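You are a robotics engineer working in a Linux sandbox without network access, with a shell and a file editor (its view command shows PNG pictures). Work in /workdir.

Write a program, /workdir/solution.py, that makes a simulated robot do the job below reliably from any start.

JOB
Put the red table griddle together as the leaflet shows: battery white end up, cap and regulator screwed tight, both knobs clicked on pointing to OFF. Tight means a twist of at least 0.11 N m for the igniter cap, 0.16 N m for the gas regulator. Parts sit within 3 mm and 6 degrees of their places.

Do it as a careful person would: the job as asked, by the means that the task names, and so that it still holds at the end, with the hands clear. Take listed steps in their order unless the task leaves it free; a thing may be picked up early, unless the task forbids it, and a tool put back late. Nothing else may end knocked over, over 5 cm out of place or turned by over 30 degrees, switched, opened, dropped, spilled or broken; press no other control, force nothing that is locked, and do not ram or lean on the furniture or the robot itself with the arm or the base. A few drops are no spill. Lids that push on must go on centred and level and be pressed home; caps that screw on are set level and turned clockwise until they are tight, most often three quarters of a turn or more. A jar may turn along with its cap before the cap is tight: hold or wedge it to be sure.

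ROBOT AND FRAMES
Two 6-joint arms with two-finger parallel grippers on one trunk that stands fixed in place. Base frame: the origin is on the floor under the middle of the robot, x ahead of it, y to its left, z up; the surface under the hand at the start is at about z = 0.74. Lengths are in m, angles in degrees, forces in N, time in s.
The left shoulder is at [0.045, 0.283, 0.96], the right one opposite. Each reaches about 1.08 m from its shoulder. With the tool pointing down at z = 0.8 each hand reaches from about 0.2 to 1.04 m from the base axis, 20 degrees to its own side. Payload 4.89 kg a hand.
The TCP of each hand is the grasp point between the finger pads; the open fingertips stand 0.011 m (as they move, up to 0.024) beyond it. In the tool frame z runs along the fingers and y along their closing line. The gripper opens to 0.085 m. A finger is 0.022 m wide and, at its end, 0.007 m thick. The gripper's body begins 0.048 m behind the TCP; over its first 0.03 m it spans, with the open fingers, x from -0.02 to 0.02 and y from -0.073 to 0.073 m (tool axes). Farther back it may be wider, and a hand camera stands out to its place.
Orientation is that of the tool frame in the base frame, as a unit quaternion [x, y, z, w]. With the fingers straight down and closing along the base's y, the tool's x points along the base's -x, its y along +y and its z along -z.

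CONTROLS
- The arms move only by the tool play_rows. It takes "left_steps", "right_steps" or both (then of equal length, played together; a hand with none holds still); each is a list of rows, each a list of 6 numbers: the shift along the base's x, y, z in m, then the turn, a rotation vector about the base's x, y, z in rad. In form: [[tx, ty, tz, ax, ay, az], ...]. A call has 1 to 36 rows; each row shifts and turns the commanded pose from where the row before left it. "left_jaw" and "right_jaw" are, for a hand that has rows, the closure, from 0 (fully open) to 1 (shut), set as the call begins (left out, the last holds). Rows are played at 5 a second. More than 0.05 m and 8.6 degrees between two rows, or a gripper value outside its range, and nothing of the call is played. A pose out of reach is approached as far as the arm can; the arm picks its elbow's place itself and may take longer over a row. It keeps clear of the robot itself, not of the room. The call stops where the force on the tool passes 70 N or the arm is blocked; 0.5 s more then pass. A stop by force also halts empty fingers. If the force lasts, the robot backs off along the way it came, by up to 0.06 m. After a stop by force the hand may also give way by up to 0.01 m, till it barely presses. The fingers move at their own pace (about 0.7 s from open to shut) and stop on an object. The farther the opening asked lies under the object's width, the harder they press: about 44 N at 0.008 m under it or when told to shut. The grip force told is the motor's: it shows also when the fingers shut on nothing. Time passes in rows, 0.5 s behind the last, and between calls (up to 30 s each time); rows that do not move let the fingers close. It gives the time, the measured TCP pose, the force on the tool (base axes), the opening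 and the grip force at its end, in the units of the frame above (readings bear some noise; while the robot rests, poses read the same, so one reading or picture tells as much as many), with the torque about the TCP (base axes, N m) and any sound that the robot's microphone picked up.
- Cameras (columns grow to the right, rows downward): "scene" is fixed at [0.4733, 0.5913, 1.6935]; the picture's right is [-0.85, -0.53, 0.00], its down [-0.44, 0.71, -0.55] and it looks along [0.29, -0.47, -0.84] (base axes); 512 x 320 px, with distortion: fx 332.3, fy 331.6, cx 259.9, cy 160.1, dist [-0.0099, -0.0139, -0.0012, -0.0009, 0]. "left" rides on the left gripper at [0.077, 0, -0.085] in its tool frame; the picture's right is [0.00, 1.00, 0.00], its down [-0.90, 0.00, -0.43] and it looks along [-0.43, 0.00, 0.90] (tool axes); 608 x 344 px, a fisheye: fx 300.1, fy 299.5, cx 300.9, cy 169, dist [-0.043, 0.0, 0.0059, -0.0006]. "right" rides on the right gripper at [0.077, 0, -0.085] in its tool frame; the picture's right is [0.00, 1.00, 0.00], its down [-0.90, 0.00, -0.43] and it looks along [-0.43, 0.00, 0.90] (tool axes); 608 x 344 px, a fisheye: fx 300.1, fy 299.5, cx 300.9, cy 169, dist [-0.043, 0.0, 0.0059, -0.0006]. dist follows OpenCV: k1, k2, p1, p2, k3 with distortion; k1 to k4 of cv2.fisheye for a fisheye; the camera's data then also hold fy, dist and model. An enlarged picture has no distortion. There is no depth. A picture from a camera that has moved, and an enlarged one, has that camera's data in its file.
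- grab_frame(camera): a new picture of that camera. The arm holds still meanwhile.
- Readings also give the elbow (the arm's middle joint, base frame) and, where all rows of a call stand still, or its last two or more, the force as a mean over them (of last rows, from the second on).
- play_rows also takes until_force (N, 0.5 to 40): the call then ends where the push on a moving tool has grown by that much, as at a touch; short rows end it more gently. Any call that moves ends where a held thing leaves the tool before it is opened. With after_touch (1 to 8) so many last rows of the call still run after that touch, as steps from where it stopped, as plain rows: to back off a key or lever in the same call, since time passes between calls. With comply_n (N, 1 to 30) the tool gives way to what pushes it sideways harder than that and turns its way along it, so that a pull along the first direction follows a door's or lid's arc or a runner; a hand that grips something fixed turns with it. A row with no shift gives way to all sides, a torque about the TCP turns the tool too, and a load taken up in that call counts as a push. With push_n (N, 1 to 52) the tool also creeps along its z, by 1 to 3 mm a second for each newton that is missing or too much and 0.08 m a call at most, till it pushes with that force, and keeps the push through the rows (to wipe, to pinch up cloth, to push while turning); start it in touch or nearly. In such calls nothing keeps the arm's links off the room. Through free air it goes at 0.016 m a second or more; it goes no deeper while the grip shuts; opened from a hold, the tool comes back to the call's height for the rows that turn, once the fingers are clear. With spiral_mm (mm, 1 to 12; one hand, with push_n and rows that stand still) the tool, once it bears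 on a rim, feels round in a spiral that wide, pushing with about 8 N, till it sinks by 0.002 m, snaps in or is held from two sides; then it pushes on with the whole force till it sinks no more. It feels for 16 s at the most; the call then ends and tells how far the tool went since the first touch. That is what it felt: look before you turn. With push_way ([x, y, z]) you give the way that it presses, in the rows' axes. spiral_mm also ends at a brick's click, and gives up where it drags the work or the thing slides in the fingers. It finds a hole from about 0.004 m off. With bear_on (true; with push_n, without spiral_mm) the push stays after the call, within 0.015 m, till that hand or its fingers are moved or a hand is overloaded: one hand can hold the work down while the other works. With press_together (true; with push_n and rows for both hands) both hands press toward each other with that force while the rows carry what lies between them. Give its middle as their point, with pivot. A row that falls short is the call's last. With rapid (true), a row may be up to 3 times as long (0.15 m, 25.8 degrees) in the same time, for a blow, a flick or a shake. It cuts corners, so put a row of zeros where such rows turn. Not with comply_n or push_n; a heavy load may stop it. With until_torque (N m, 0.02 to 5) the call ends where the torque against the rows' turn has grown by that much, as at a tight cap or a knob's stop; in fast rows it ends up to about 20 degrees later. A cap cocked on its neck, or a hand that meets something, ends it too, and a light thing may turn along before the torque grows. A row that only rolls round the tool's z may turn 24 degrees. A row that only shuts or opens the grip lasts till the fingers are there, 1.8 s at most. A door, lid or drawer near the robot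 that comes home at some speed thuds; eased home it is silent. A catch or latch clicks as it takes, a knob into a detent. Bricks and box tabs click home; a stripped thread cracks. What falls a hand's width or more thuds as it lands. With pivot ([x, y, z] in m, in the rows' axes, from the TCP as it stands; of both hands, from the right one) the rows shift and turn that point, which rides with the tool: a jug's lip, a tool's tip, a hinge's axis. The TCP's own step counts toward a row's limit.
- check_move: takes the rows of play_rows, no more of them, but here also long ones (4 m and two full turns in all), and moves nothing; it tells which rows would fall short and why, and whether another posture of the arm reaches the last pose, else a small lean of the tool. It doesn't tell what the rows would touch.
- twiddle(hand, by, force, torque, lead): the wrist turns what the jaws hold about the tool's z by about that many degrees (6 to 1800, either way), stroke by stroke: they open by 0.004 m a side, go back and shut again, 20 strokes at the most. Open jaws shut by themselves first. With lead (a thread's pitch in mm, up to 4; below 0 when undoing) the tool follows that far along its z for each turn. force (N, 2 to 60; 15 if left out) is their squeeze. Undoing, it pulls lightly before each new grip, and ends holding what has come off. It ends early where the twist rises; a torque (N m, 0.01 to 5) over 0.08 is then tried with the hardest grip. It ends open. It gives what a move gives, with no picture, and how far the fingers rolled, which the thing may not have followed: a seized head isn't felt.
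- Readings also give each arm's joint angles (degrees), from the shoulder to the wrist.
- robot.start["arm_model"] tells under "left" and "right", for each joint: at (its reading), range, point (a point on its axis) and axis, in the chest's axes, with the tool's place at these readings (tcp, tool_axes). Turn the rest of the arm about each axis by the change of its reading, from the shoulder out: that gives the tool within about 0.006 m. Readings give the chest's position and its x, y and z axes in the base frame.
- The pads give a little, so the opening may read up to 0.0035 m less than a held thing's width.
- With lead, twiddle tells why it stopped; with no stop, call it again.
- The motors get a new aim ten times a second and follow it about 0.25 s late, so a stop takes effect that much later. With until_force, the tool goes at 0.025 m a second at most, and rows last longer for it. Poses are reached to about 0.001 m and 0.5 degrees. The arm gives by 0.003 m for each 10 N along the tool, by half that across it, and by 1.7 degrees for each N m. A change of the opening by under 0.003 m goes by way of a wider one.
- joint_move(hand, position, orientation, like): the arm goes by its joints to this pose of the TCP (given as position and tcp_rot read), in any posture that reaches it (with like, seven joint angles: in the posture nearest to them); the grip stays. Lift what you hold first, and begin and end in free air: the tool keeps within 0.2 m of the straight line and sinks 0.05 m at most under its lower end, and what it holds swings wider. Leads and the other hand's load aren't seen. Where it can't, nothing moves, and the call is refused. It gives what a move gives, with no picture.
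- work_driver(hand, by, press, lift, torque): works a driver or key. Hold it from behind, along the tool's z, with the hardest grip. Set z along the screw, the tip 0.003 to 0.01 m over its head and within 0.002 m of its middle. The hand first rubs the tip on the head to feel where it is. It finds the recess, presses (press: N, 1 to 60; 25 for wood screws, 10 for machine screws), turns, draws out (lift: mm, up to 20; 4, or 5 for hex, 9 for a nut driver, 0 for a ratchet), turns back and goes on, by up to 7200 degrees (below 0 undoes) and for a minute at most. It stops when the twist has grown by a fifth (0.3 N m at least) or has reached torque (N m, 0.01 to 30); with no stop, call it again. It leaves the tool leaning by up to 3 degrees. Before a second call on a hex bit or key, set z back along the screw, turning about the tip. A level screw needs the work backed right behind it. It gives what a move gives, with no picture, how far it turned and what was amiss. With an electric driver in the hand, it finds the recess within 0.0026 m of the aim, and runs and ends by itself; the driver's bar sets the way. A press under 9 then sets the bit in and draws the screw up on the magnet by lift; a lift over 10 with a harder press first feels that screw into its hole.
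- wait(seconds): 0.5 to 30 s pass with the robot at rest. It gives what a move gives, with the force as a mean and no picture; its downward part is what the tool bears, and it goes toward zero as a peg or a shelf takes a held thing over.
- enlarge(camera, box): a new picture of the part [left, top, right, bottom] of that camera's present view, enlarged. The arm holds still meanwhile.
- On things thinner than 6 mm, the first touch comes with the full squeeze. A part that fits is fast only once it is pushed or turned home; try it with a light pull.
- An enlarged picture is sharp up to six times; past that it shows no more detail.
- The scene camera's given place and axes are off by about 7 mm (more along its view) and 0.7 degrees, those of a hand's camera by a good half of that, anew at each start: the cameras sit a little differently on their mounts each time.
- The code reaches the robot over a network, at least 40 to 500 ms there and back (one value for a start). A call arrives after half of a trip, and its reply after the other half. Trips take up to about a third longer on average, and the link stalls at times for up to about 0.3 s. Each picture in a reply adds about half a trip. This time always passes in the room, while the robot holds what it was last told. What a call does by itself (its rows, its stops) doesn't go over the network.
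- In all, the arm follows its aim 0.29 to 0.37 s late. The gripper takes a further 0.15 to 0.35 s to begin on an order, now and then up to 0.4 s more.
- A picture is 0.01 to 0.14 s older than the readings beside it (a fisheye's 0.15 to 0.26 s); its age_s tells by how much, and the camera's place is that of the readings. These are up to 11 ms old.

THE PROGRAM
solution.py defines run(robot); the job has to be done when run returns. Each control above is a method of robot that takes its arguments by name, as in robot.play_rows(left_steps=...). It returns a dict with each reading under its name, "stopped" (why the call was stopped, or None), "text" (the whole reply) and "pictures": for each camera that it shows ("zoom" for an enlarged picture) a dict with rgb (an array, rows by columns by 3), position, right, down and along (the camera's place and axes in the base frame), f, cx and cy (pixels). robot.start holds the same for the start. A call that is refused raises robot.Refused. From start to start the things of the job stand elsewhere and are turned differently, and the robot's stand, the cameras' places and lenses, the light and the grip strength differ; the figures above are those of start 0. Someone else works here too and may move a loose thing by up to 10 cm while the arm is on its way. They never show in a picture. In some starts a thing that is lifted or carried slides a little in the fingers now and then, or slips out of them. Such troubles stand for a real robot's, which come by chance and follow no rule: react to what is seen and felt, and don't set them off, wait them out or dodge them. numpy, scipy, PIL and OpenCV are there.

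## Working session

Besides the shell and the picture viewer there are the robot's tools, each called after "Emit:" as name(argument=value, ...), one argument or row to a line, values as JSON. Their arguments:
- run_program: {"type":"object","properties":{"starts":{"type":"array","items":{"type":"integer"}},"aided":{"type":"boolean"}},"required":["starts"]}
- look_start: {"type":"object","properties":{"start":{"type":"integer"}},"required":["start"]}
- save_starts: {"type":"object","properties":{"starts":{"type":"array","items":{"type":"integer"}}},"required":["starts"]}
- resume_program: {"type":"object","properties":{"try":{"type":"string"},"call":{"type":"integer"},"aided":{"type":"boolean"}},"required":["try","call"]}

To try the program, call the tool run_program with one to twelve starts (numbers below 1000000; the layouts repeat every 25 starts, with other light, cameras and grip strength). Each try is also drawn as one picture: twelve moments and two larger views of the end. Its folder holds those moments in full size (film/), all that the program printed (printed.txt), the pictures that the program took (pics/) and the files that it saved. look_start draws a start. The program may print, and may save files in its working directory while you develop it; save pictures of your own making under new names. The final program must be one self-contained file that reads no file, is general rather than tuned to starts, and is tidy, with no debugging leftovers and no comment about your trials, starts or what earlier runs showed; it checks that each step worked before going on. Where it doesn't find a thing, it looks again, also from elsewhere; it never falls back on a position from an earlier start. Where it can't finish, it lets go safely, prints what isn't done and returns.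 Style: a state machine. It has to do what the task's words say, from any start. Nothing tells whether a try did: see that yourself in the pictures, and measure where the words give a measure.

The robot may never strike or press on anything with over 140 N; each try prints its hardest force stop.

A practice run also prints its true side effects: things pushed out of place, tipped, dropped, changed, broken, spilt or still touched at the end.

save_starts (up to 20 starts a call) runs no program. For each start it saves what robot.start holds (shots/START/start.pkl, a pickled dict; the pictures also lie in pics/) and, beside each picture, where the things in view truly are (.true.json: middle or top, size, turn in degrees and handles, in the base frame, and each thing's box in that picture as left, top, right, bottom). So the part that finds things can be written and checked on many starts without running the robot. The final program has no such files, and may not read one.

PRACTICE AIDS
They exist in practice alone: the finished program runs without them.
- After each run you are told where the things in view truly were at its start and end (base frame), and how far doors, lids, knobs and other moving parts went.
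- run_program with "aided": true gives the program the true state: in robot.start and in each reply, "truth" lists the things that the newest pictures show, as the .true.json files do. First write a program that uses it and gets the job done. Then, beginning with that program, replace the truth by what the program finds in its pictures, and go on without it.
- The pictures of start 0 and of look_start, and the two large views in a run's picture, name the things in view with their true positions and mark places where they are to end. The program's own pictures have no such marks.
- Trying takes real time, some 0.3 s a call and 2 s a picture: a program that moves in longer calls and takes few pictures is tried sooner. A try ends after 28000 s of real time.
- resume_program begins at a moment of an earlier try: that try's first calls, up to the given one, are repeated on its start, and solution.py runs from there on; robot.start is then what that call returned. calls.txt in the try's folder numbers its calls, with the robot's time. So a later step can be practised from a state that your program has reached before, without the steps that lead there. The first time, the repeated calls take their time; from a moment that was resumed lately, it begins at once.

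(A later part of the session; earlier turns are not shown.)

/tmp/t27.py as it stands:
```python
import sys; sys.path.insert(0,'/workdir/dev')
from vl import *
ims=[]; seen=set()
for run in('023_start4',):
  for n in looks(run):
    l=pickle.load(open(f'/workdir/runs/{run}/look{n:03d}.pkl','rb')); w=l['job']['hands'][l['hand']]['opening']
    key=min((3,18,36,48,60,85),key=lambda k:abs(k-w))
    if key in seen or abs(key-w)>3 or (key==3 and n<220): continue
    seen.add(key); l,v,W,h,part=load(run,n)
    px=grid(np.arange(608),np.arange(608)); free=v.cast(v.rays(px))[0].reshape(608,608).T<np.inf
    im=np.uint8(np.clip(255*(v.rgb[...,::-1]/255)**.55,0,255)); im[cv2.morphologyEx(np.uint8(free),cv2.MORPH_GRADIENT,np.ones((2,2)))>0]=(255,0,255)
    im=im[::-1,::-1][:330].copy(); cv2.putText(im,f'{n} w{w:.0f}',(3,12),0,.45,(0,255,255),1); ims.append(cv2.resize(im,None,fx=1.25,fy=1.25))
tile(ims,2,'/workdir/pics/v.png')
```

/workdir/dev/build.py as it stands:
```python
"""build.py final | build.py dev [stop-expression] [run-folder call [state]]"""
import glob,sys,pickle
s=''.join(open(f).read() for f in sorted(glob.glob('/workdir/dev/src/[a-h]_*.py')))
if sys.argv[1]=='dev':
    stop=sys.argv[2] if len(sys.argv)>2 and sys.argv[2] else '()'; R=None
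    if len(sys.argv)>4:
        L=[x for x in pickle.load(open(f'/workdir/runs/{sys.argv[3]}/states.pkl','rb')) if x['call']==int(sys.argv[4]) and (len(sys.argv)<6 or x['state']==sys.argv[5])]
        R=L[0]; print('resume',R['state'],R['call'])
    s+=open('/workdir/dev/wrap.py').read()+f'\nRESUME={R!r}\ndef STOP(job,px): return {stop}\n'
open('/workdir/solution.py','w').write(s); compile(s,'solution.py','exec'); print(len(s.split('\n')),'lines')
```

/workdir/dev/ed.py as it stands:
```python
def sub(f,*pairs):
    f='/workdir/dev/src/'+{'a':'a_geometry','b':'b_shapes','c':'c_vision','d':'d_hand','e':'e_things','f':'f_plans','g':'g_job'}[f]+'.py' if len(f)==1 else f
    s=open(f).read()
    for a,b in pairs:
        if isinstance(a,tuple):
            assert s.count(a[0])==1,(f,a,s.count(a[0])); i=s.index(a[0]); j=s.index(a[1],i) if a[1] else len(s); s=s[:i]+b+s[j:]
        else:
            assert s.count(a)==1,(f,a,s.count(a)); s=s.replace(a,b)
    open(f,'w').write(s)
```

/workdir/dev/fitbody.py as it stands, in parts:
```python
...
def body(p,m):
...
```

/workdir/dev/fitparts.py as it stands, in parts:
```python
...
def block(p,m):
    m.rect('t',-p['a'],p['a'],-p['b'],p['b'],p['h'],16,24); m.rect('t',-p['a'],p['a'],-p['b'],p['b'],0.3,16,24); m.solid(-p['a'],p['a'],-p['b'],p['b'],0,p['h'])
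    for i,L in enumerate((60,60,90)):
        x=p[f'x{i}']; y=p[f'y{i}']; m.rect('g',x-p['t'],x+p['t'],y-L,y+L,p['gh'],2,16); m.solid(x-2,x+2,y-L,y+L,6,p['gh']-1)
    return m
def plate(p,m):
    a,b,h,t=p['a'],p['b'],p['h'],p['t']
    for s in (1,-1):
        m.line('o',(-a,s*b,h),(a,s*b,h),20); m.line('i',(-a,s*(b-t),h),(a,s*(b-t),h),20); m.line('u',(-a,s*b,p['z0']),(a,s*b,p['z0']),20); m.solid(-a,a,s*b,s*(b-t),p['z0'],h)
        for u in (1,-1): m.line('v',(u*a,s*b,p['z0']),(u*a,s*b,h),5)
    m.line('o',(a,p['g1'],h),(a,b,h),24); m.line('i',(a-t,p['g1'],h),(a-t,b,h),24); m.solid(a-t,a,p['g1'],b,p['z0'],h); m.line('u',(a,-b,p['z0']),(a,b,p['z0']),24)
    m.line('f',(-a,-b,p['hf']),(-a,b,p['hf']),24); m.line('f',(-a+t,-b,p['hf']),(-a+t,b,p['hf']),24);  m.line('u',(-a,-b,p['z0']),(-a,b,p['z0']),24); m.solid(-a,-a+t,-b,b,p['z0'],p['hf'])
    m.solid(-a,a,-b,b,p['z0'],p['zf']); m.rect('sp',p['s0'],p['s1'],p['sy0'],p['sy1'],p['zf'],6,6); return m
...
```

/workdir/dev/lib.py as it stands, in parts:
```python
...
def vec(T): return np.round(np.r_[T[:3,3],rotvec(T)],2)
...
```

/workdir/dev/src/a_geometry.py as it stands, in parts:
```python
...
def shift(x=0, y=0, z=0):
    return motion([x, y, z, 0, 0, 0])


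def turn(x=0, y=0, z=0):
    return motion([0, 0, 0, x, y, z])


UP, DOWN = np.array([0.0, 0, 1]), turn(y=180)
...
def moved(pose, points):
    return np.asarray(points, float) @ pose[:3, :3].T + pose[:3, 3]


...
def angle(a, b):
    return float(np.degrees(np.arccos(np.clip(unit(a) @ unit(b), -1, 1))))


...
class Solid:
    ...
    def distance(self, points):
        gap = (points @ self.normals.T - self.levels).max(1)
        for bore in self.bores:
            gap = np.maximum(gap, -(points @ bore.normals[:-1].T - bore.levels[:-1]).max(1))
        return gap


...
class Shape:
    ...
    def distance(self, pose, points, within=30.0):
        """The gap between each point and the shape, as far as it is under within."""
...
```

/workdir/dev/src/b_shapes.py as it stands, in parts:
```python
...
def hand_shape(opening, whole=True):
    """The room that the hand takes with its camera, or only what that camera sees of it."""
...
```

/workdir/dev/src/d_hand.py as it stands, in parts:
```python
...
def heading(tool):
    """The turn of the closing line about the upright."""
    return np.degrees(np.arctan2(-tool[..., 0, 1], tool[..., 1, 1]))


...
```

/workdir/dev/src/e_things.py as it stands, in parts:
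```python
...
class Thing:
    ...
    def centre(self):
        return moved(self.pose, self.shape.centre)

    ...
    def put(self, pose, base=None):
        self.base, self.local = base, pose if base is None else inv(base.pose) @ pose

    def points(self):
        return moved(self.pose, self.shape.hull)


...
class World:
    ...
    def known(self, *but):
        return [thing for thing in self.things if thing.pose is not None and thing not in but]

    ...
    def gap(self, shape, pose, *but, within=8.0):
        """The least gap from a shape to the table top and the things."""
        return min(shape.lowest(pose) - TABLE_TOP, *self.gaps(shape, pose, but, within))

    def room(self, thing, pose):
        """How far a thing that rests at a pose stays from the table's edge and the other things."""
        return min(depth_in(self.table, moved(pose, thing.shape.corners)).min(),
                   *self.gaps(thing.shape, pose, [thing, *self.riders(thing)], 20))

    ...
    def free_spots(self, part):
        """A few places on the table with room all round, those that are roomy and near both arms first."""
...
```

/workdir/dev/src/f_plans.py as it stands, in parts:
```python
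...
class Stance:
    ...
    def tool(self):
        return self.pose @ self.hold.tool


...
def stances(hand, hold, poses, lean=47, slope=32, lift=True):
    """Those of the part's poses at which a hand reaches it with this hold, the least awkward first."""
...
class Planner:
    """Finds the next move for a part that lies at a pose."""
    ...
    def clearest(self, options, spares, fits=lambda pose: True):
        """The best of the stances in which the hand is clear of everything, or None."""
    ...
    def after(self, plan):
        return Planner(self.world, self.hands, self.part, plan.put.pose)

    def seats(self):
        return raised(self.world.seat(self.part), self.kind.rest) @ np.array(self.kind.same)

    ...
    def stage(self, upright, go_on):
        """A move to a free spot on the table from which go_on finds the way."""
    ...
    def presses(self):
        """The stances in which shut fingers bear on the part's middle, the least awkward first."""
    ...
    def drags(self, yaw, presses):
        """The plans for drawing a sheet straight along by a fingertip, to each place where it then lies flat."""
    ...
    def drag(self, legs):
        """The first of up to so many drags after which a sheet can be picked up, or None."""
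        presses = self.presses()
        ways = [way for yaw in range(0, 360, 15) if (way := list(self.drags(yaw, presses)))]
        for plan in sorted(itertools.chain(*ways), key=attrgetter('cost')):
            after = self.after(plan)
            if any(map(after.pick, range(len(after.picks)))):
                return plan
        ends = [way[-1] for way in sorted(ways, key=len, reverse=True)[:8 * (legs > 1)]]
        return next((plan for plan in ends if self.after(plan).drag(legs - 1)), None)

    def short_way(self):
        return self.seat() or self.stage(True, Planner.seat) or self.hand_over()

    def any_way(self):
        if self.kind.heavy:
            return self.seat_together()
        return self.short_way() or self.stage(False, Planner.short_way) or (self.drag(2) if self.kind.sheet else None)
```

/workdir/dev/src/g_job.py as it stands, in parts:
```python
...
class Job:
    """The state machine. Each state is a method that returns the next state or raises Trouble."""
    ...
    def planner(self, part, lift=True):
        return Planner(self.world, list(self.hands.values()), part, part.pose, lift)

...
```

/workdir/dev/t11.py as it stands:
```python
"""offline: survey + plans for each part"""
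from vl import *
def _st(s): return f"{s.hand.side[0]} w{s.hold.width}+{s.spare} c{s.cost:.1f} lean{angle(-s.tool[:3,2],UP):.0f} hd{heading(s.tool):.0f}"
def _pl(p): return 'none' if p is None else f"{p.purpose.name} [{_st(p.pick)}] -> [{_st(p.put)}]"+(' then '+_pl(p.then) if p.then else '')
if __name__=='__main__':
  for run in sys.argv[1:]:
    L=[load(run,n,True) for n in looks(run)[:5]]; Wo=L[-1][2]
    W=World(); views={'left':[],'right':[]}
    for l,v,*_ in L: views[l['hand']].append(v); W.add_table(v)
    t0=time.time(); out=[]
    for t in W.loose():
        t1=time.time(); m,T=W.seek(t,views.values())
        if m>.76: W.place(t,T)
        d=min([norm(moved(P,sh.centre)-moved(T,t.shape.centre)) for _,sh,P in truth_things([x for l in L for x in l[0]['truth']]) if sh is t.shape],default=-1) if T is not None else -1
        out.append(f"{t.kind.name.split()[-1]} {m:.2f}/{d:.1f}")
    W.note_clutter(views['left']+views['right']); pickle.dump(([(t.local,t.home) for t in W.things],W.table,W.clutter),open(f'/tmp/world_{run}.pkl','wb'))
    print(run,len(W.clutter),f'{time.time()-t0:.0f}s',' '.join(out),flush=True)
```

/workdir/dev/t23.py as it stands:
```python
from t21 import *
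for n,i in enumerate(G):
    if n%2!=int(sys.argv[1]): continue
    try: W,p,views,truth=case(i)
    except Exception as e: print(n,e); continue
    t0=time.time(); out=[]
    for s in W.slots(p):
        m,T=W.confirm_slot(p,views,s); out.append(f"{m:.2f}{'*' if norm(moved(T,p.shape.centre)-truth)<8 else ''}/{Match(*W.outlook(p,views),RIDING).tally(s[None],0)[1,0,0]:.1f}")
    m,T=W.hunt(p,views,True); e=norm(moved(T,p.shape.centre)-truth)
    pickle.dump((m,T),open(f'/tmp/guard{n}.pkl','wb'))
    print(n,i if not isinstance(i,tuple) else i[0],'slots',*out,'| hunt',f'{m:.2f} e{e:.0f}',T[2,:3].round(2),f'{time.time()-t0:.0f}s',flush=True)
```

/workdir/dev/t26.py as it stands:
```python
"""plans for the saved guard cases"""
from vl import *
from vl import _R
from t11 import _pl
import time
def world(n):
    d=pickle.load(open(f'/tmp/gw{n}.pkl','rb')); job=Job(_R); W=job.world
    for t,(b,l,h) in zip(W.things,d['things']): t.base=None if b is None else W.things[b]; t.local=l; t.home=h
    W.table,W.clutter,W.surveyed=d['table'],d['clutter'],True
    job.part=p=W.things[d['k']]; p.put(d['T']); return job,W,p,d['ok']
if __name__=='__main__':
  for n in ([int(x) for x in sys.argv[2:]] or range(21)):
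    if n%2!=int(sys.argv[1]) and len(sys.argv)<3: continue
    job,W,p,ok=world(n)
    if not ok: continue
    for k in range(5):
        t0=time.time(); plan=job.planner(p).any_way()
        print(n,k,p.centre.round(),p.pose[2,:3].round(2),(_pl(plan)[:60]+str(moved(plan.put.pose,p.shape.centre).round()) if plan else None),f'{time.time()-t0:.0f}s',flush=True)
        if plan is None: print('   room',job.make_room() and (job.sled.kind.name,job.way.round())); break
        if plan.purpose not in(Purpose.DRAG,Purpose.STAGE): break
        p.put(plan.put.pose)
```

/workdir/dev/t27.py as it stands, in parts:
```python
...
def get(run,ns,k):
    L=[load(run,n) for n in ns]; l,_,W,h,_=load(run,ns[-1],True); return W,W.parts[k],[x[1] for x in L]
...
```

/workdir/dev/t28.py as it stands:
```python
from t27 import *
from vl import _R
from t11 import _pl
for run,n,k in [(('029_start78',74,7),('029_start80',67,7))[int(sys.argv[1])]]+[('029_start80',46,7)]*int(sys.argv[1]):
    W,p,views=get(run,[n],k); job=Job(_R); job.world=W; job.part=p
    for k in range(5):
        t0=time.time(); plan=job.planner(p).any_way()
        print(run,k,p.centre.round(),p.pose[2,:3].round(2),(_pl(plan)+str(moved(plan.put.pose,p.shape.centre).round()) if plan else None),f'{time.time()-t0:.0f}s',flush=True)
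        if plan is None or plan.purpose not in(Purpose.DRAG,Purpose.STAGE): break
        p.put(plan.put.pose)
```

```bash
cd /workdir/dev; export OMP_NUM_THREADS=1; ls ../runs | tail -52 | tr '\n' ' '; (python t11.py 026_start50 026_start51 026_start52 026_start53 > /tmp/t11a.txt 2>&1 &) ; python t27.py; python t11.py 026_start54 026_start57 029_start75; cat /tmp/t11a.txt
```

```text
016_start5 016_start6 016_start7 017_start25 017_start27 017_start29 017_start31 017_start33 017_start34 017_start35 017_start36 018_start0 019_start2 020_start2 021_start2 022_start0 022_start1 022_start2 022_start3 023_start4 023_start5 023_start6 023_start7 024_start4 025_start10 025_start11 025_start27 025_start28 025_start4 025_start5 025_start8 025_start9 026_start50 026_start51 026_start52 026_start53 026_start55 026_start58 026_start59 026_start61 027_start51 027_start54 027_start57 027_start61 028_start75 028_start77 028_start78 028_start80 029_start75 029_start77 029_start78 029_start80 [[1282.0, 442.0], [1276.0, 650.0], [1143.0, 762.0], [998.0, 776.0], [972.0, 768.0], [747.0, 696.0], [624.0, 657.0], [601.0, 650.0], [596.0, 648.0], [593.0, 635.0], [593.0, 550.0], [593.0, 544.0], [591.0, -264.0], [593.0, -395.0], [601.0, -400.0], [612.0, -402.0], [752.0, -403.0], [781.0, -403.0], [972.0, -402.0], [1239.0, -401.0], [1255.0, -397.0], [1263.0, -393.0], [1271.0, -388.0]]
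[902. 115. 774.] 0.83 [ 0.46  1.91 10.62  6.77  4.67 -0.17] [[0.9  0.76 0.71]] [[0.84 0.7  0.59]] 0.55 1.2727272727272725
[947. 363. 746.] 0.82 [ 0.05 -0.07  0.16  0.08 -2.46 -0.01] [[0.7  0.96 0.8 ]] [[2.46 2.6  1.92]] 0.55 4.704545454545454
[813. 181. 761.] 0.2 [[0.48 0.84 0.06]] [[1.34 0.54 0.57]] [1.]
[866. 129. 753.] 0.18 [[0.5  0.77 0.04]] [[0.9  0.45 0.91]] [1.]
[871.  37. 758.] 0.15 [[0.65 0.9  0.03]] [[1.9  0.51 1.19]] [1.]
Traceback (most recent call last):
  File "/workdir/dev/t11.py", line 7, in <module>
    L=[load(run,n,True) for n in looks(run)[:5]]; Wo=L[-1][2]
                                                     ~^^^^
IndexError: list index out of range
```

```bash
cd /workdir/dev; export OMP_NUM_THREADS=1; python t11.py 026_start55 026_start58 026_start59 026_start61 027_start54; cat /tmp/t11a.txt
```

```text
026_start55 1368 39s body 0.87/0.5 plate 0.87/0.7 block 0.91/1.4 holder 0.93/0.6 cap 0.96/0.9 tube 0.92/0.8 tube 0.90/1.1 knob 0.86/0.9 knob 0.81/0.8 regulator 0.93/1.4 cup 0.83/1.8
026_start58 1444 32s body 0.84/1.8 plate 0.90/2.0 block 0.92/1.5 holder 0.90/1.9 cap 0.96/2.0 tube 0.89/0.4 tube 0.83/2.1 knob 0.86/2.1 knob 0.83/1.9 regulator 0.87/1.9 cup 0.85/2.1
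026_start59 1386 32s body 0.84/1.3 plate 0.94/1.2 block 0.93/1.2 holder 0.95/2.7 cap 0.97/1.9 tube 0.93/2.1 tube 0.91/2.1 knob 0.87/2.2 knob 0.85/2.1 regulator 0.87/2.3 cup 0.88/2.9
026_start61 1476 30s body 0.86/0.7 plate 0.86/0.8 block 0.91/0.3 holder 0.92/1.6 cap 0.97/1.7 tube 0.91/0.7 tube 0.88/2.1 knob 0.89/2.0 knob 0.87/1.8 regulator 0.93/1.6 cup 0.82/2.0
027_start54 1403 31s body 0.81/0.5 plate 0.87/3.0 block 0.87/1.3 holder 0.89/1.1 cap 0.95/1.9 tube 0.89/1.2 tube 0.81/0.5 knob 0.86/0.4 knob 0.77/1.8 regulator 0.87/1.2 cup 0.87/2.2
026_start50 1017 39s body 0.82/2.4 plate 0.90/0.4 block 0.86/0.5 holder 0.91/1.3 cap 0.93/0.9 tube 0.84/0.5 tube 0.84/1.4 knob 0.83/2.7 knob 0.75/0.6 regulator 0.81/0.6 cup 0.85/1.9
026_start51 857 31s body 0.85/1.4 plate 0.81/1.5 block 0.90/1.1 holder 0.93/1.5 cap 0.95/1.6 tube 0.92/1.6 tube 0.86/1.5 knob 0.88/0.5 knob 0.88/1.0 regulator 0.87/1.6 cup 0.90/1.9
026_start52 1254 30s body 0.78/0.9 plate 0.83/1.6 block 0.92/1.1 holder 0.92/2.2 cap 0.95/1.4 tube 0.91/0.8 tube 0.85/2.2 knob 0.88/1.7 knob 0.78/1.6 regulator 0.86/1.5 cup 0.79/1.8
026_start53 1369 31s body 0.83/1.5 plate 0.85/1.3 block 0.94/0.6 holder 0.89/3.2 cap 0.91/2.2 tube 0.94/2.4 tube 0.94/1.4 knob 0.80/4.0 knob 0.78/1.5 regulator 0.81/2.5 cup 0.82/2.5
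```

```bash
cd /workdir/dev; export OMP_NUM_THREADS=1; cat > t29.py <<'E'
from t27 import *
from vl import _R
from t11 import _pl
W,p,views=get('029_start78',[74],7); job=Job(_R); job.world=W; job.part=p
print(p.centre.round(),vec(p.pose),'block',vec(W.block.pose),'body',vec(W.body.pose),'plate',vec(W.plate.pose))
P=job.planner(p); pr=P.presses(); print([(s.hand.side,round(s.cost,1),round(angle(-s.tool[:3,2],UP)),round(heading(s.tool)),round(W.gap(hand_shape(0),s.tool,p,within=4),1)) for s in pr])
print('room',W.room(p,p.pose), p.shape.distance(p.pose,W.clutter).min())
for yaw in range(0,360,15):
    w=list(P.drags(yaw,pr)); print(yaw,len(w),[moved(x.put.pose,p.shape.centre).round().tolist() for x in w[-1:]])
im=np.full((1200,800,3),255,np.uint8)
def pt(P): return np.int32(np.c_[P[:,0]-550,780-P[:,1]])
for c in pt(W.clutter): cv2.circle(im,tuple(c),3,(200,200,200),-1)
for t in W.known():
    for c in pt(t.points()): cv2.circle(im,tuple(c),1,(0,0,255) if t is p else (0,0,0),-1)
cv2.imwrite('/workdir/pics/v.png',cv2.resize(im,None,fx=.6,fy=.6,interpolation=cv2.INTER_AREA))
E
python t29.py
```

```text
[1000.  369.  742.] [1025.3   365.31  741.73 -122.76    9.3   122.78] block [915.39 431.79 739.54   0.03  -0.    -5.3 ] body [815.54  99.55 739.69   0.09  -0.01   2.75] plate [723.43 431.21 739.73   0.05   0.    -6.55]
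[('left', np.float64(0.9), 15, 0, 4), ('left', np.float64(1.7), 15, -44, 4), ('left', np.float64(1.7), 15, 44, 4), ('left', np.float64(2.2), 35, -1, np.float64(-14.3)), ('left', np.float64(2.4), 15, -90, 4), ('left', np.float64(2.4), 15, 90, 4), ('left', np.float64(2.9), 35, -39, np.float64(-7.9)), ('left', np.float64(2.9), 35, 39, np.float64(-1.2)), ('left', np.float64(3.7), 35, -89, np.float64(-4.6)), ('left', np.float64(3.7), 35, 91, np.float64(-4.6))]
room 5.687839675900818 30.0
0 2 [[1040.0, 369.0, 742.0]]
15 2 [[1038.0, 380.0, 742.0]]
30 2 [[1034.0, 389.0, 742.0]]
45 3 [[1042.0, 412.0, 742.0]]
60 4 [[1040.0, 439.0, 742.0]]
75 7 [[1036.0, 504.0, 742.0]]
90 2 [[1000.0, 409.0, 742.0]]
105 0 []
120 0 []
135 0 []
150 0 []
165 0 []
180 0 []
195 0 []
210 0 []
225 0 []
240 0 []
255 2 [[989.0, 331.0, 742.0]]
270 11 [[1000.0, 149.0, 742.0]]
285 5 [[1025.0, 273.0, 742.0]]
300 3 [[1030.0, 317.0, 742.0]]
315 2 [[1028.0, 341.0, 742.0]]
330 2 [[1034.0, 349.0, 742.0]]
345 2 [[1038.0, 359.0, 742.0]]
```

View /workdir/pics/v.png

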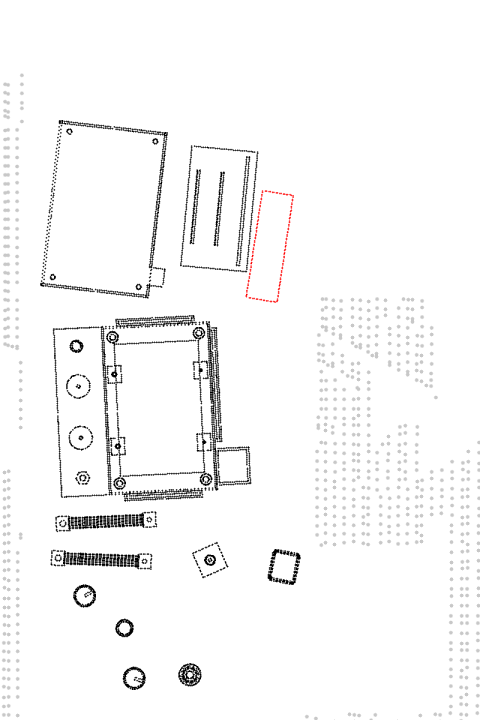

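```bash
cd /workdir/dev; export OMP_NUM_THREADS=1; python - <<'E'
from ed import sub
sub('f',("shift(*moved(turn(z=yaw), (length, 0, 0))) for length in range(0, 341, 20)","shift(*moved(turn(z=heading(self.pose) + yaw), (length, 0, 0))) for length in range(0, 341, 20)"))
E
(python t28.py 1 > /tmp/t28b.txt 2>&1 &); python t28.py 0; sleep 20; cat /tmp/t28b.txt
```

```text
029_start78 0 [1000.  369.  742.] [-1. -0.  0.] None 18s
029_start80 0 [1056.  345.  742.] [-1.  0. -0.] DRAG [l w0+20.0 c3.7 lean35 hd-89] -> [l w0+20.0 c14.4 lean35 hd-89][1072.  664.  742.] 3s
029_start80 1 [1072.  664.  742.] [-1.  0.  0.] DRAG [l w0+20.0 c3.7 lean35 hd-93] -> [l w0+20.0 c9.8 lean35 hd-93][955. 639. 742.] 1s
029_start80 2 [955. 639. 742.] [-1.  0.  0.] PASS [l w52+10 c6.7 lean0 hd72] -> [l w52+20.0 c0.0 lean45 hd-125] then SEAT [r w3+20.0 c0.0 lean45 hd0] -> [r w3+9 c5.3 lean45 hd89][686.   2. 924.] 0s
029_start80 0 [977. 383. 759.] [-0.94  0.11  0.32] PASS [l w52+20 c8.8 lean42 hd-122] -> [l w52+20.0 c0.0 lean60 hd125] then SEAT [r w3+20.0 c0.0 lean60 hd125] -> [r w3+9 c5.3 lean45 hd89][699.  15. 921.] 0s
```

```bash
cd /workdir/dev; export OMP_NUM_THREADS=1; cat >> t29.py <<'E'
for yaw in range(0,360,15):
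    w=list(P.drags(yaw,pr))
    if len(w)>8:
        A=P.after(w[-1]); pr2=A.presses(); print('from',moved(A.pose,p.shape.centre).round(),len(pr2))
        for y2 in range(0,360,15):
            w2=list(A.drags(y2,pr2))
            if len(w2)>2:
                B=A.after(w2[-1]); print('  ',y2,len(w2),moved(B.pose,p.shape.centre).round(),len(B.picks),sum(B.pick(i) is not None for i in range(len(B.picks))))
E
python t29.py | tail -48
```

```text
[1000.  369.  742.] [1025.3   365.31  741.73 -122.76    9.3   122.78] block [915.39 431.79 739.54   0.03  -0.    -5.3 ] body [815.54  99.55 739.69   0.09  -0.01   2.75] plate [723.43 431.21 739.73   0.05   0.    -6.55]
[('left', np.float64(0.9), 15, 0, 4), ('left', np.float64(1.7), 15, -44, 4), ('left', np.float64(1.7), 15, 44, 4), ('left', np.float64(2.2), 35, -1, np.float64(-14.3)), ('left', np.float64(2.4), 15, -90, 4), ('left', np.float64(2.4), 15, 90, 4), ('left', np.float64(2.9), 35, -39, np.float64(-7.9)), ('left', np.float64(2.9), 35, 39, np.float64(-1.2)), ('left', np.float64(3.7), 35, -89, np.float64(-4.6)), ('left', np.float64(3.7), 35, 91, np.float64(-4.6))]
room 5.687839675900818 30.0
0 0 []
15 0 []
30 0 []
45 0 []
60 0 []
75 1 [[992.0, 351.0, 742.0]]
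90 15 [[954.0, 73.0, 742.0]]
105 8 [[1017.0, 210.0, 742.0]]
120 4 [[1029.0, 295.0, 742.0]]
135 3 [[1035.0, 321.0, 742.0]]
150 2 [[1031.0, 344.0, 742.0]]
165 2 [[1036.0, 353.0, 742.0]]
180 2 [[1039.0, 363.0, 742.0]]
195 2 [[1039.0, 374.0, 742.0]]
210 2 [[1037.0, 384.0, 742.0]]
225 2 [[1032.0, 393.0, 742.0]]
240 3 [[1037.0, 416.0, 742.0]]
255 5 [[1040.0, 461.0, 742.0]]
270 10 [[1030.0, 567.0, 742.0]]
285 1 [[997.0, 389.0, 742.0]]
300 0 []
315 0 []
330 0 []
345 0 []
from [954.  73. 742.] 15
   240 3 [992. 120. 742.] 0 0
   255 6 [1003.  183.  742.] 0 0
   270 17 [1006.  409.  742.] 0 0
from [1030.  567.  742.] 10
   90 17 [979. 231. 742.] 0 0
   105 9 [1050.  388.  742.] 0 0
   120 9 [1095.  399.  742.] 0 0
   135 6 [1101.  470.  742.] 0 0
   150 4 [1092.  517.  742.] 0 0
   165 4 [1103.  535.  742.] 0 0
   180 3 [1089.  558.  742.] 0 0
   195 3 [1089.  574.  742.] 0 0
   210 3 [1086.  589.  742.] 0 0
   225 3 [1078.  602.  742.] 0 0
   240 4 [1080.  629.  742.] 0 0
   255 6 [1078.  677.  742.] 0 0
   270 6 [1048.  686.  742.] 0 0
   285 6 [1016.  686.  742.] 0 0
```

```bash
cd /workdir/dev; export OMP_NUM_THREADS=1; python - <<'E'
from ed import sub
sub('f',("""        ends = [way[-1] for way in sorted(ways, key=len, reverse=True)[:8 * (legs > 1)]]
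""","""        ends = [way[-1] for way in sorted(ways, key=len, reverse=True)[:8] if legs > 1 and len(way) > 4]
"""),
("""        return self.short_way() or self.stage(False, Planner.short_way) or (self.drag(2) if self.kind.sheet else None)""",
"""        plan = self.short_way() or self.stage(False, Planner.short_way)
        return plan or (self.drag(2) or self.drag(3) if self.kind.sheet else None)"""))
E
(python t26.py 1 > /tmp/t26b.txt 2>&1 &); python t28.py 0; python t26.py 0; cat /tmp/t26b.txt
```

```text
029_start78 0 [1000.  369.  742.] [-1. -0.  0.] DRAG [l w0+20.0 c0.9 lean15 hd-0] -> [l w0+20.0 c11.7 lean15 hd-0][1030.  567.  742.] 30s
029_start78 1 [1030.  567.  742.] [-1.  0.  0.] DRAG [l w0+20.0 c3.7 lean35 hd-92] -> [l w0+20.0 c13.7 lean35 hd-92][1078.  677.  742.] 11s
029_start78 2 [1078.  677.  742.] [-1.  0.  0.] DRAG [l w0+20.0 c3.7 lean35 hd-93] -> [l w0+20.0 c12.0 lean35 hd-93][939. 661. 742.] 2s
029_start78 3 [939. 661. 742.] [-1.  0.  0.] DRAG [l w0+20.0 c0.0 lean0 hd0] -> [l w0+20.0 c8.1 lean0 hd0][931. 643. 742.] 1s
029_start78 4 [931. 643. 742.] [-1.  0.  0.] DRAG [l w0+20.0 c0.0 lean0 hd0] -> [l w0+20.0 c8.5 lean0 hd0][911. 646. 742.] 1s
0 0 [846. 163. 782.] [0.9  0.44 0.03] PASS [l w52+20 c5.0 lean4 hd-86] -> [l w52+20.0 c0.0 lean45 [679.   0. 914.] 1s
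2 0 [986. 377. 755.] [-0.88 -0.   -0.48] DRAG [l w0+20.0 c0.9 lean15 hd-0] -> [l w0+20.0 c10.7 lean43[946. 594. 742.] 1s
2 1 [946. 594. 742.] [-1.  0.  0.] STAGE [l w52+10 c5.7 lean0 hd-80] -> [l w52+10 c0.0 lean0 hd[ 715. -235.  742.] 1s
2 2 [ 715. -235.  742.] [1. 0. 0.] PASS [r w52+10 c5.4 lean0 hd-15] -> [r w52+20.0 c0.0 lean45 [700.  -6. 920.] 0s
4 0 [968. 312. 751.] [ 0.9   0.01 -0.44] DRAG [l w0+20.0 c0.9 lean15 hd-0] -> [l w0+20.0 c3.5 lean143[981. 274. 742.] 2s
4 1 [981. 274. 742.] [-1.  0.  0.] PASS [l w52+10 c6.1 lean0 hd33] -> [l w52+20.0 c0.0 lean45 h[677.  -4. 930.] 0s
6 0 [853. 350. 757.] [ 0.88 -0.06  0.47] DRAG [l w0+20.0 c0.0 lean0 hd-0] -> [l w0+20.0 c9.6 lean152 [861. 510. 742.] 3s
6 1 [861. 510. 742.] [-1.  0.  0.] PASS [l w52+10 c8.2 lean0 hd-93] -> [l w52+20.0 c0.0 lean45 [688.   5. 921.] 0s
10 0 [932. 336. 783.] [-0.53 -0.01  0.85] SEAT [l w3+20 c7.8 lean32 hd-85] -> [l w3+9 c2.3 lean0 hd84][903. 101. 800.] 0s
12 0 [899. 289. 741.] [-1. -0. -0.] DRAG [l w0+20.0 c0.9 lean15 hd-0] -> [l w0+20.0 c6.1 lean15 [999. 279. 742.] 6s
12 1 [999. 279. 742.] [-1.  0.  0.] PASS [l w52+10 c6.4 lean0 hd-20] -> [l w52+20.0 c0.0 lean45 [724.   4. 922.] 0s
14 0 [937. 386. 772.] [-0.81  0.05  0.58] DRAG [l w0+20.0 c0.0 lean0 hd0] -> [l w0+20.0 c8.1 lean36 hd[949. 370. 762.] 1s
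14 1 [949. 370. 762.] [-1.  0.  0.] PASS [l w52+10 c8.0 lean0 hd84] -> [l w52+20.0 c0.0 lean45 h[686.   3. 923.] 0s
16 0 [955. 264. 752.] [-0.91 -0.01 -0.42] None 15s
   room ('cooking plate', array([ 0., 25.,  0.]))
18 0 [933. 357. 765.] [-1.  0.  0.] PASS [l w52+10 c6.1 lean0 hd66] -> [l w52+20.0 c0.0 lean45 h[684.   2. 923.] 0s
1 0 [812. 302. 779.] [ 0.95 -0.21 -0.22] PASS [l w52+20 c5.0 lean13 hd-50] -> [l w52+20.0 c0.0 lean47[719.  15. 920.] 0s
5 0 [1016.  248.  741.] [-1. -0.  0.] DRAG [l w0+20.0 c1.7 lean15 hd-44] -> [l w0+20.0 c3.0 lean15[964. 218. 742.] 2s
5 1 [964. 218. 742.] [-1.  0.  0.] PASS [l w52+10 c6.0 lean0 hd30] -> [l w52+20.0 c0.0 lean45 h[724.   4. 922.] 0s
9 0 [839. 260. 742.] [-1. -0. -0.] DRAG [l w0+20.0 c1.5 lean0 hd-90] -> [l w0+20.0 c4.9 lean0 h[899. 253. 742.] 5s
9 1 [899. 253. 742.] [-1.  0.  0.] PASS [l w52+7 c8.2 lean0 hd-7] -> [l w52+20.0 c0.0 lean45 hd[687.   4. 922.] 0s
11 0 [942. 431. 774.] [-0.84 -0.01  0.54] DRAG [l w0+20.0 c0.0 lean0 hd-0] -> [l w0+20.0 c8.8 lean33 h[955. 416. 761.] 1s
11 1 [955. 416. 761.] [-1.  0.  0.] PASS [l w52+10 c8.3 lean0 hd-80] -> [l w52+20.0 c0.0 lean45 [693.   7. 919.] 0s
13 0 [834. 352. 742.] [-1. -0.  0.] None 2s
   room ('cooking plate', array([-18.,  18.,   0.]))
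15 0 [939. 398. 764.] [-0.96 -0.    0.26] None 2s
   room False
17 0 [895. 323. 760.] [-1.    0.04  0.04] DRAG [l w0+20.0 c0.0 lean0 hd-0] -> [l w0+20.0 c6.7 lean3 hd[793. 261. 742.] 3s
17 1 [793. 261. 742.] [-1.  0.  0.] PASS [l w52+7 c8.4 lean0 hd61] -> [l w52+20.0 c0.0 lean45 hd[700.   6. 920.] 1s
```

```bash
cd /workdir/dev; export OMP_NUM_THREADS=1; cat > t30.py <<'E'
from t27 import *
from vl import _R
from t11 import _pl,_st
W,p,views=get('029_start78',[74],7); job=Job(_R); job.world=W; job.part=p
p.put(shift(*(np.array([939,661])-p.centre[:2]))@p.pose)
P=job.planner(p)
for i in range(len(P.picks)):
    k=P.pick(i)
    if k: print(_st(k),k.hold.point,k.hold.flat)
for h in job.hands.values():
    puts=[o for hold in p.kind.holds if (o:=stances(h,hold,P.seats()))]
    print(h.side,len(puts),[(_st(s),s.hold.point) for o in puts if (s:=P.clearest(o,(9,)))][:8])
print(W.free_spots(p))
E
python t30.py
```

```text
l w52+10 c6.2 lean0 hd81 (0, -25, 26) True
l w52+10 c6.3 lean0 hd-99 (0, 25, 26) True
l w52+10 c6.9 lean0 hd81 (0, -45, 26) True
l w52+10 c7.0 lean0 hd-99 (0, 45, 26) True
left 55 [('l w3+9 c1.9 lean0 hd-87', (0, 0, 46)), ('l w3+9 c1.9 lean0 hd-87', (0, -25, 46)), ('l w3+9 c2.4 lean0 hd93', (0, 25, 46)), ('l w3+9 c1.9 lean0 hd-87', (0, -45, 46)), ('l w3+9 c2.4 lean0 hd93', (0, 45, 46)), ('l w3+9 c2.4 lean8 hd-87', (0, 0, 46)), ('l w3+9 c2.6 lean8 hd-87', (0, -25, 46)), ('l w3+9 c2.5 lean8 hd-87', (0, 25, 46))]
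right 0 []
[array([ 670., -310.]), array([ 805., -220.]), array([895., 590.])]
```

```bash
cd /workdir/dev; export OMP_NUM_THREADS=1; python - <<'E'
from ed import sub
sub('f',("""            if any(map(after.pick, range(len(after.picks)))):
""","""            if any(map(after.pick, range(len(after.picks)))) and after.lifted_way():
"""),
("""    def any_way(self):
""","""    def lifted_way(self):
        return self.short_way() or self.stage(False, Planner.short_way)

    def any_way(self):
"""),
("""        plan = self.short_way() or self.stage(False, Planner.short_way)
        return plan or (self.drag(2) or self.drag(3) if self.kind.sheet else None)""",
"""        return self.lifted_way() or (self.drag(2) or self.drag(3) if self.kind.sheet else None)"""))
E
sed -i 's/^def DROP_P(kind): .*/def DROP_P(kind): return 1 if kind is LONG_GUARD else .7/' wrap.py
python build.py dev "list(State.__members__) if job.troubles>7 or px.n>420 else (('ONLY',7,8,9),'DROP')"
(python t23.py 0 > /tmp/t23a.txt 2>&1; python t8.py t8a $(seq 0 33) > /tmp/t8a.txt 2>&1 &) > /dev/null 2>&1 &
(python t23.py 1 > /tmp/t23b.txt 2>&1; python t8.py t8b $(seq 34 66) > /tmp/t8b.txt 2>&1 &) > /dev/null 2>&1 &
```

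```text
2365 lines
```

Emit:
run_program(
  starts=[76,79,82,85],
  aided=true,
)

```text
start 76: the program ran to its end; ended at 457 s after 159 calls; force stops 0; side effects: none; picture: runs/030_start76/film.png
truly, at the start (base frame, m): table griddle body middle [0.856, 0.089, 0.781], turned -92.0 degrees; burner tube middle [0.738, -0.109, 0.749], turned -94.0 degrees; burner tube middle [0.695, -0.167, 0.749], turned -89.0 degrees; igniter battery middle [0.89, -0.148, 0.771], turned -122.0 degrees; short wind guard middle [0.92, 0.394, 0.772], turned -81.0 degrees; short wind guard middle [0.959, 0.401, 0.772], turned -81.0 degrees; long wind guard middle [0.999, 0.407, 0.772], turned -81.0 degrees; drip cup middle [0.909, -0.303, 0.76], turned -84.0 degrees; small cooking plate middle [0.752, 0.426, 0.759], turned -89.0 degrees; control knob middle [0.747, -0.235, 0.75], turned -56.0 degrees; control knob middle [0.715, -0.314, 0.75], turned -154.0 degrees; igniter cap middle [0.864, -0.237, 0.75], turned -62.0 degrees; gas regulator middle [0.843, -0.34, 0.765], turned -73.0 degrees
truly, at the end (base frame, m): table griddle body middle [0.789, 0.091, 0.781], turned -92.0 degrees; burner tube middle [0.738, -0.109, 0.749], turned -94.0 degrees; burner tube middle [0.695, -0.167, 0.749], turned -89.0 degrees; igniter battery middle [0.89, -0.148, 0.771], turned -122.0 degrees; short wind guard middle [0.882, 0.388, 0.772], turned -81.0 degrees; short wind guard middle [0.86, 0.31, 0.759], turned 98.0 degrees; long wind guard middle [0.898, 0.122, 0.8], turned 88.0 degrees; drip cup middle [0.909, -0.303, 0.76], turned -84.0 degrees; small cooking plate middle [0.752, 0.426, 0.759], turned -89.0 degrees; control knob middle [0.747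, -0.235, 0.75], turned -56.0 degrees; control knob middle [0.715, -0.314, 0.75], turned -154.0 degrees; igniter cap middle [0.864, -0.237, 0.75], turned -62.0 degrees; gas regulator middle [0.843, -0.34, 0.765], turned -73.0 degrees; orange napkin middle [0.725, -0.641, 0.746]; folded grey t-shirt middle [0.443, 0.774, 0.771], turned 1.0 degrees; folded grey t-shirt middle [0.439, 0.783, 0.75], turned -1.0 degrees
DROPPED long guard 49
# 49 CARRY: the long guard is not in the fingers as it should be
DROPPED short guard 112
# 112 CARRY: the short guard is not in the fingers as it should be
Not found: short guard
Not done: short guard, short guard
clock 456.8 calls 159 cpu 369

start 79: the program ran to its end; ended at 406 s after 179 calls; force stops 0; side effects: none; picture: runs/030_start79/film.png
truly, at the start (base frame, m): table griddle body middle [0.779, 0.079, 0.781], turned -87.0 degrees; burner tube middle [0.804, -0.118, 0.749], turned -94.0 degrees; burner tube middle [0.74, -0.182, 0.749], turned -90.0 degrees; igniter battery middle [0.94, -0.173, 0.771], turned -90.0 degrees; short wind guard middle [0.92, 0.435, 0.772], turned -106.0 degrees; short wind guard middle [0.958, 0.424, 0.772], turned -106.0 degrees; long wind guard middle [0.996, 0.413, 0.772], turned -106.0 degrees; drip cup middle [0.976, -0.279, 0.76], turned -109.0 degrees; small cooking plate middle [0.748, 0.407, 0.759], turned -89.0 degrees; control knob middle [0.674, -0.261, 0.75], turned -69.0 degrees; control knob middle [0.735, -0.33, 0.75], turned -85.0 degrees; igniter cap middle [0.872, -0.171, 0.75], turned -69.0 degrees; gas regulator middle [0.897, -0.312, 0.765], turned -97.0 degrees
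truly, at the end (base frame, m): table griddle body middle [0.779, 0.079, 0.781], turned -87.0 degrees; burner tube middle [0.804, -0.118, 0.749], turned -94.0 degrees; burner tube middle [0.74, -0.182, 0.749], turned -90.0 degrees; igniter battery middle [0.94, -0.173, 0.771], turned -90.0 degrees; short wind guard middle [0.782, 0.225, 0.8], turned -177.0 degrees; short wind guard middle [0.799, -0.065, 0.8], turned -177.0 degrees; long wind guard middle [0.885, 0.12, 0.8], turned -87.0 degrees; drip cup middle [0.976, -0.279, 0.76], turned -109.0 degrees; small cooking plate middle [0.748, 0.407, 0.759], turned -89.0 degrees; control knob middle [0.674, -0.261, 0.75], turned -69.0 degrees; control knob middle [0.735, -0.33, 0.75], turned -85.0 degrees; igniter cap middle [0.872, -0.171, 0.75], turned -69.0 degrees; gas regulator middle [0.897, -0.312, 0.765], turned -97.0 degrees; orange napkin middle [0.725, -0.641, 0.746]; folded grey t-shirt middle [0.443, 0.774, 0.771], turned 1.0 degrees; folded grey t-shirt middle [0.439, 0.783, 0.75], turned -1.0 degrees
DROPPED long guard 37
# 37 CARRY: the long guard is not in the fingers as it should be
# 68 CARRY: the left hand fell short: stopped in row 33 (left hand): the held thing left the tool; the commanded pose is now the measured one
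DROPPED short guard 119
# 119 CARRY: the short guard is not in the fingers as it should be
The griddle is put together.
clock 405.6 calls 179 cpu 106

start 82: the program ran to its end; ended at 773 s after 301 calls; force stops 0; side effects: none; picture: runs/030_start82/film.png
truly, at the start (base frame, m): table griddle body middle [0.81, 0.092, 0.781], turned -91.0 degrees; burner tube middle [0.738, -0.124, 0.749], turned -88.0 degrees; burner tube middle [0.747, -0.169, 0.749], turned -90.0 degrees; igniter battery middle [0.893, -0.109, 0.771], turned -101.0 degrees; short wind guard middle [0.896, 0.438, 0.772], turned -87.0 degrees; short wind guard middle [0.936, 0.44, 0.772], turned -87.0 degrees; long wind guard middle [0.976, 0.442, 0.772], turned -87.0 degrees; drip cup middle [0.983, -0.269, 0.76], turned -71.0 degrees; small cooking plate middle [0.727, 0.44, 0.759], turned -91.0 degrees; control knob middle [0.778, -0.251, 0.75], turned -43.0 degrees; control knob middle [0.657, -0.265, 0.75], turned -135.0 degrees; igniter cap middle [0.894, -0.194, 0.75], turned -109.0 degrees; gas regulator middle [0.903, -0.351, 0.765], turned -78.0 degrees; orange napkin middle [0.725, -0.641, 0.746]; battery holder middle [0.893, -0.109, 0.75], turned -101.0 degrees
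truly, at the end (base frame, m): table griddle body middle [0.794, 0.092, 0.781], turned -91.0 degrees; burner tube middle [0.738, -0.124, 0.749], turned -88.0 degrees; burner tube middle [0.747, -0.169, 0.749], turned -90.0 degrees; igniter battery middle [0.893, -0.109, 0.771], turned -101.0 degrees; short wind guard middle [0.807, 0.238, 0.8], turned -1.0 degrees; short wind guard middle [0.803, -0.054, 0.8], turned -1.0 degrees; long wind guard middle [0.903, 0.126, 0.8], turned -91.0 degrees; drip cup middle [0.983, -0.269, 0.76], turned -71.0 degrees; small cooking plate middle [0.727, 0.44, 0.759], turned -91.0 degrees; control knob middle [0.778, -0.251, 0.75], turned -43.0 degrees; control knob middle [0.658, -0.262, 0.75], turned -134.0 degrees; igniter cap middle [0.894, -0.194, 0.75], turned -109.0 degrees; gas regulator middle [0.903, -0.351, 0.765], turned -78.0 degrees; folded grey t-shirt middle [0.443, 0.774, 0.771], turned 1.0 degrees; orange napkin middle [0.725, -0.641, 0.746]; folded grey t-shirt middle [0.439, 0.783, 0.75], turned -1.0 degrees
DROPPED long guard 48
# 48 CARRY: the long guard is not in the fingers as it should be
DROPPED short guard 93
# 93 CARRY: the short guard is not in the fingers as it should be
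DROPPED short guard 138
# 138 CARRY: the short guard is not in the fingers as it should be
# 182 CARRY: the left hand fell short: stopped in row 10 (left hand): the held thing left the tool; the commanded pose is now the measured one
# 223 HAND_OVER: the right hand did not get hold of the short guard
# 242 CARRY: the right hand fell short: stopped in row 8 (right hand): the held thing left the tool; the commanded pose is now the measured one
# 258 CARRY: the right hand fell short: stopped in row 8 (right hand): the held thing left the tool; the commanded pose is now the measured one
The griddle is put together.
clock 773.3 calls 301 cpu 199

start 85: the program ran to its end; ended at 592 s after 213 calls; force stops 0; side effects: none; picture: runs/030_start85/film.png
truly, at the start (base frame, m): table griddle body middle [0.868, 0.082, 0.781], turned -97.0 degrees; burner tube middle [0.775, -0.124, 0.749], turned -85.0 degrees; burner tube middle [0.758, -0.187, 0.749], turned -94.0 degrees; igniter battery middle [0.938, -0.172, 0.771], turned -77.0 degrees; short wind guard middle [0.879, 0.408, 0.772], turned -96.0 degrees; short wind guard middle [0.919, 0.404, 0.772], turned -96.0 degrees; long wind guard middle [0.958, 0.399, 0.772], turned -96.0 degrees; drip cup middle [1.015, -0.188, 0.76], turned -117.0 degrees; small cooking plate middle [0.725, 0.439, 0.759], turned -95.0 degrees; control knob middle [0.771, -0.244, 0.75], turned -63.0 degrees; control knob middle [0.707, -0.338, 0.75], turned -122.0 degrees; igniter cap middle [0.89, -0.252, 0.75], turned -74.0 degrees; gas regulator middle [0.837, -0.359, 0.765], turned -86.0 degrees; battery holder middle [0.938, -0.172, 0.75], turned -77.0 degrees
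truly, at the end (base frame, m): table griddle body middle [0.784, 0.093, 0.781], turned -97.0 degrees; burner tube middle [0.775, -0.124, 0.749], turned -85.0 degrees; burner tube middle [0.758, -0.187, 0.749], turned -94.0 degrees; igniter battery middle [0.938, -0.172, 0.771], turned -77.0 degrees; short wind guard middle [0.814, 0.235, 0.8], turned -7.0 degrees; short wind guard middle [0.777, -0.053, 0.8], turned -8.0 degrees; long wind guard middle [0.894, 0.114, 0.8], turned -97.0 degrees; drip cup middle [1.015, -0.188, 0.76], turned -117.0 degrees; small cooking plate middle [0.725, 0.439, 0.759], turned -95.0 degrees; control knob middle [0.771, -0.244, 0.75], turned -63.0 degrees; control knob middle [0.707, -0.338, 0.75], turned -122.0 degrees; igniter cap middle [0.89, -0.252, 0.75], turned -74.0 degrees; gas regulator middle [0.837, -0.359, 0.765], turned -86.0 degrees; orange napkin middle [0.725, -0.641, 0.746]; folded grey t-shirt middle [0.443, 0.774, 0.771], turned 1.0 degrees; folded grey t-shirt middle [0.439, 0.783, 0.75], turned -1.0 degrees
DROPPED long guard 61
# 61 CARRY: the long guard is not in the fingers as it should be
# 82 APPROACH: no way to take the long guard
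# 122 APPROACH: no way to take the long guard
# 184 CARRY: the left hand fell short: stopped in row 8 (left hand): the held thing left the tool; the commanded pose is now the measured one
The griddle is put together.
clock 591.7 calls 213 cpu 236
```

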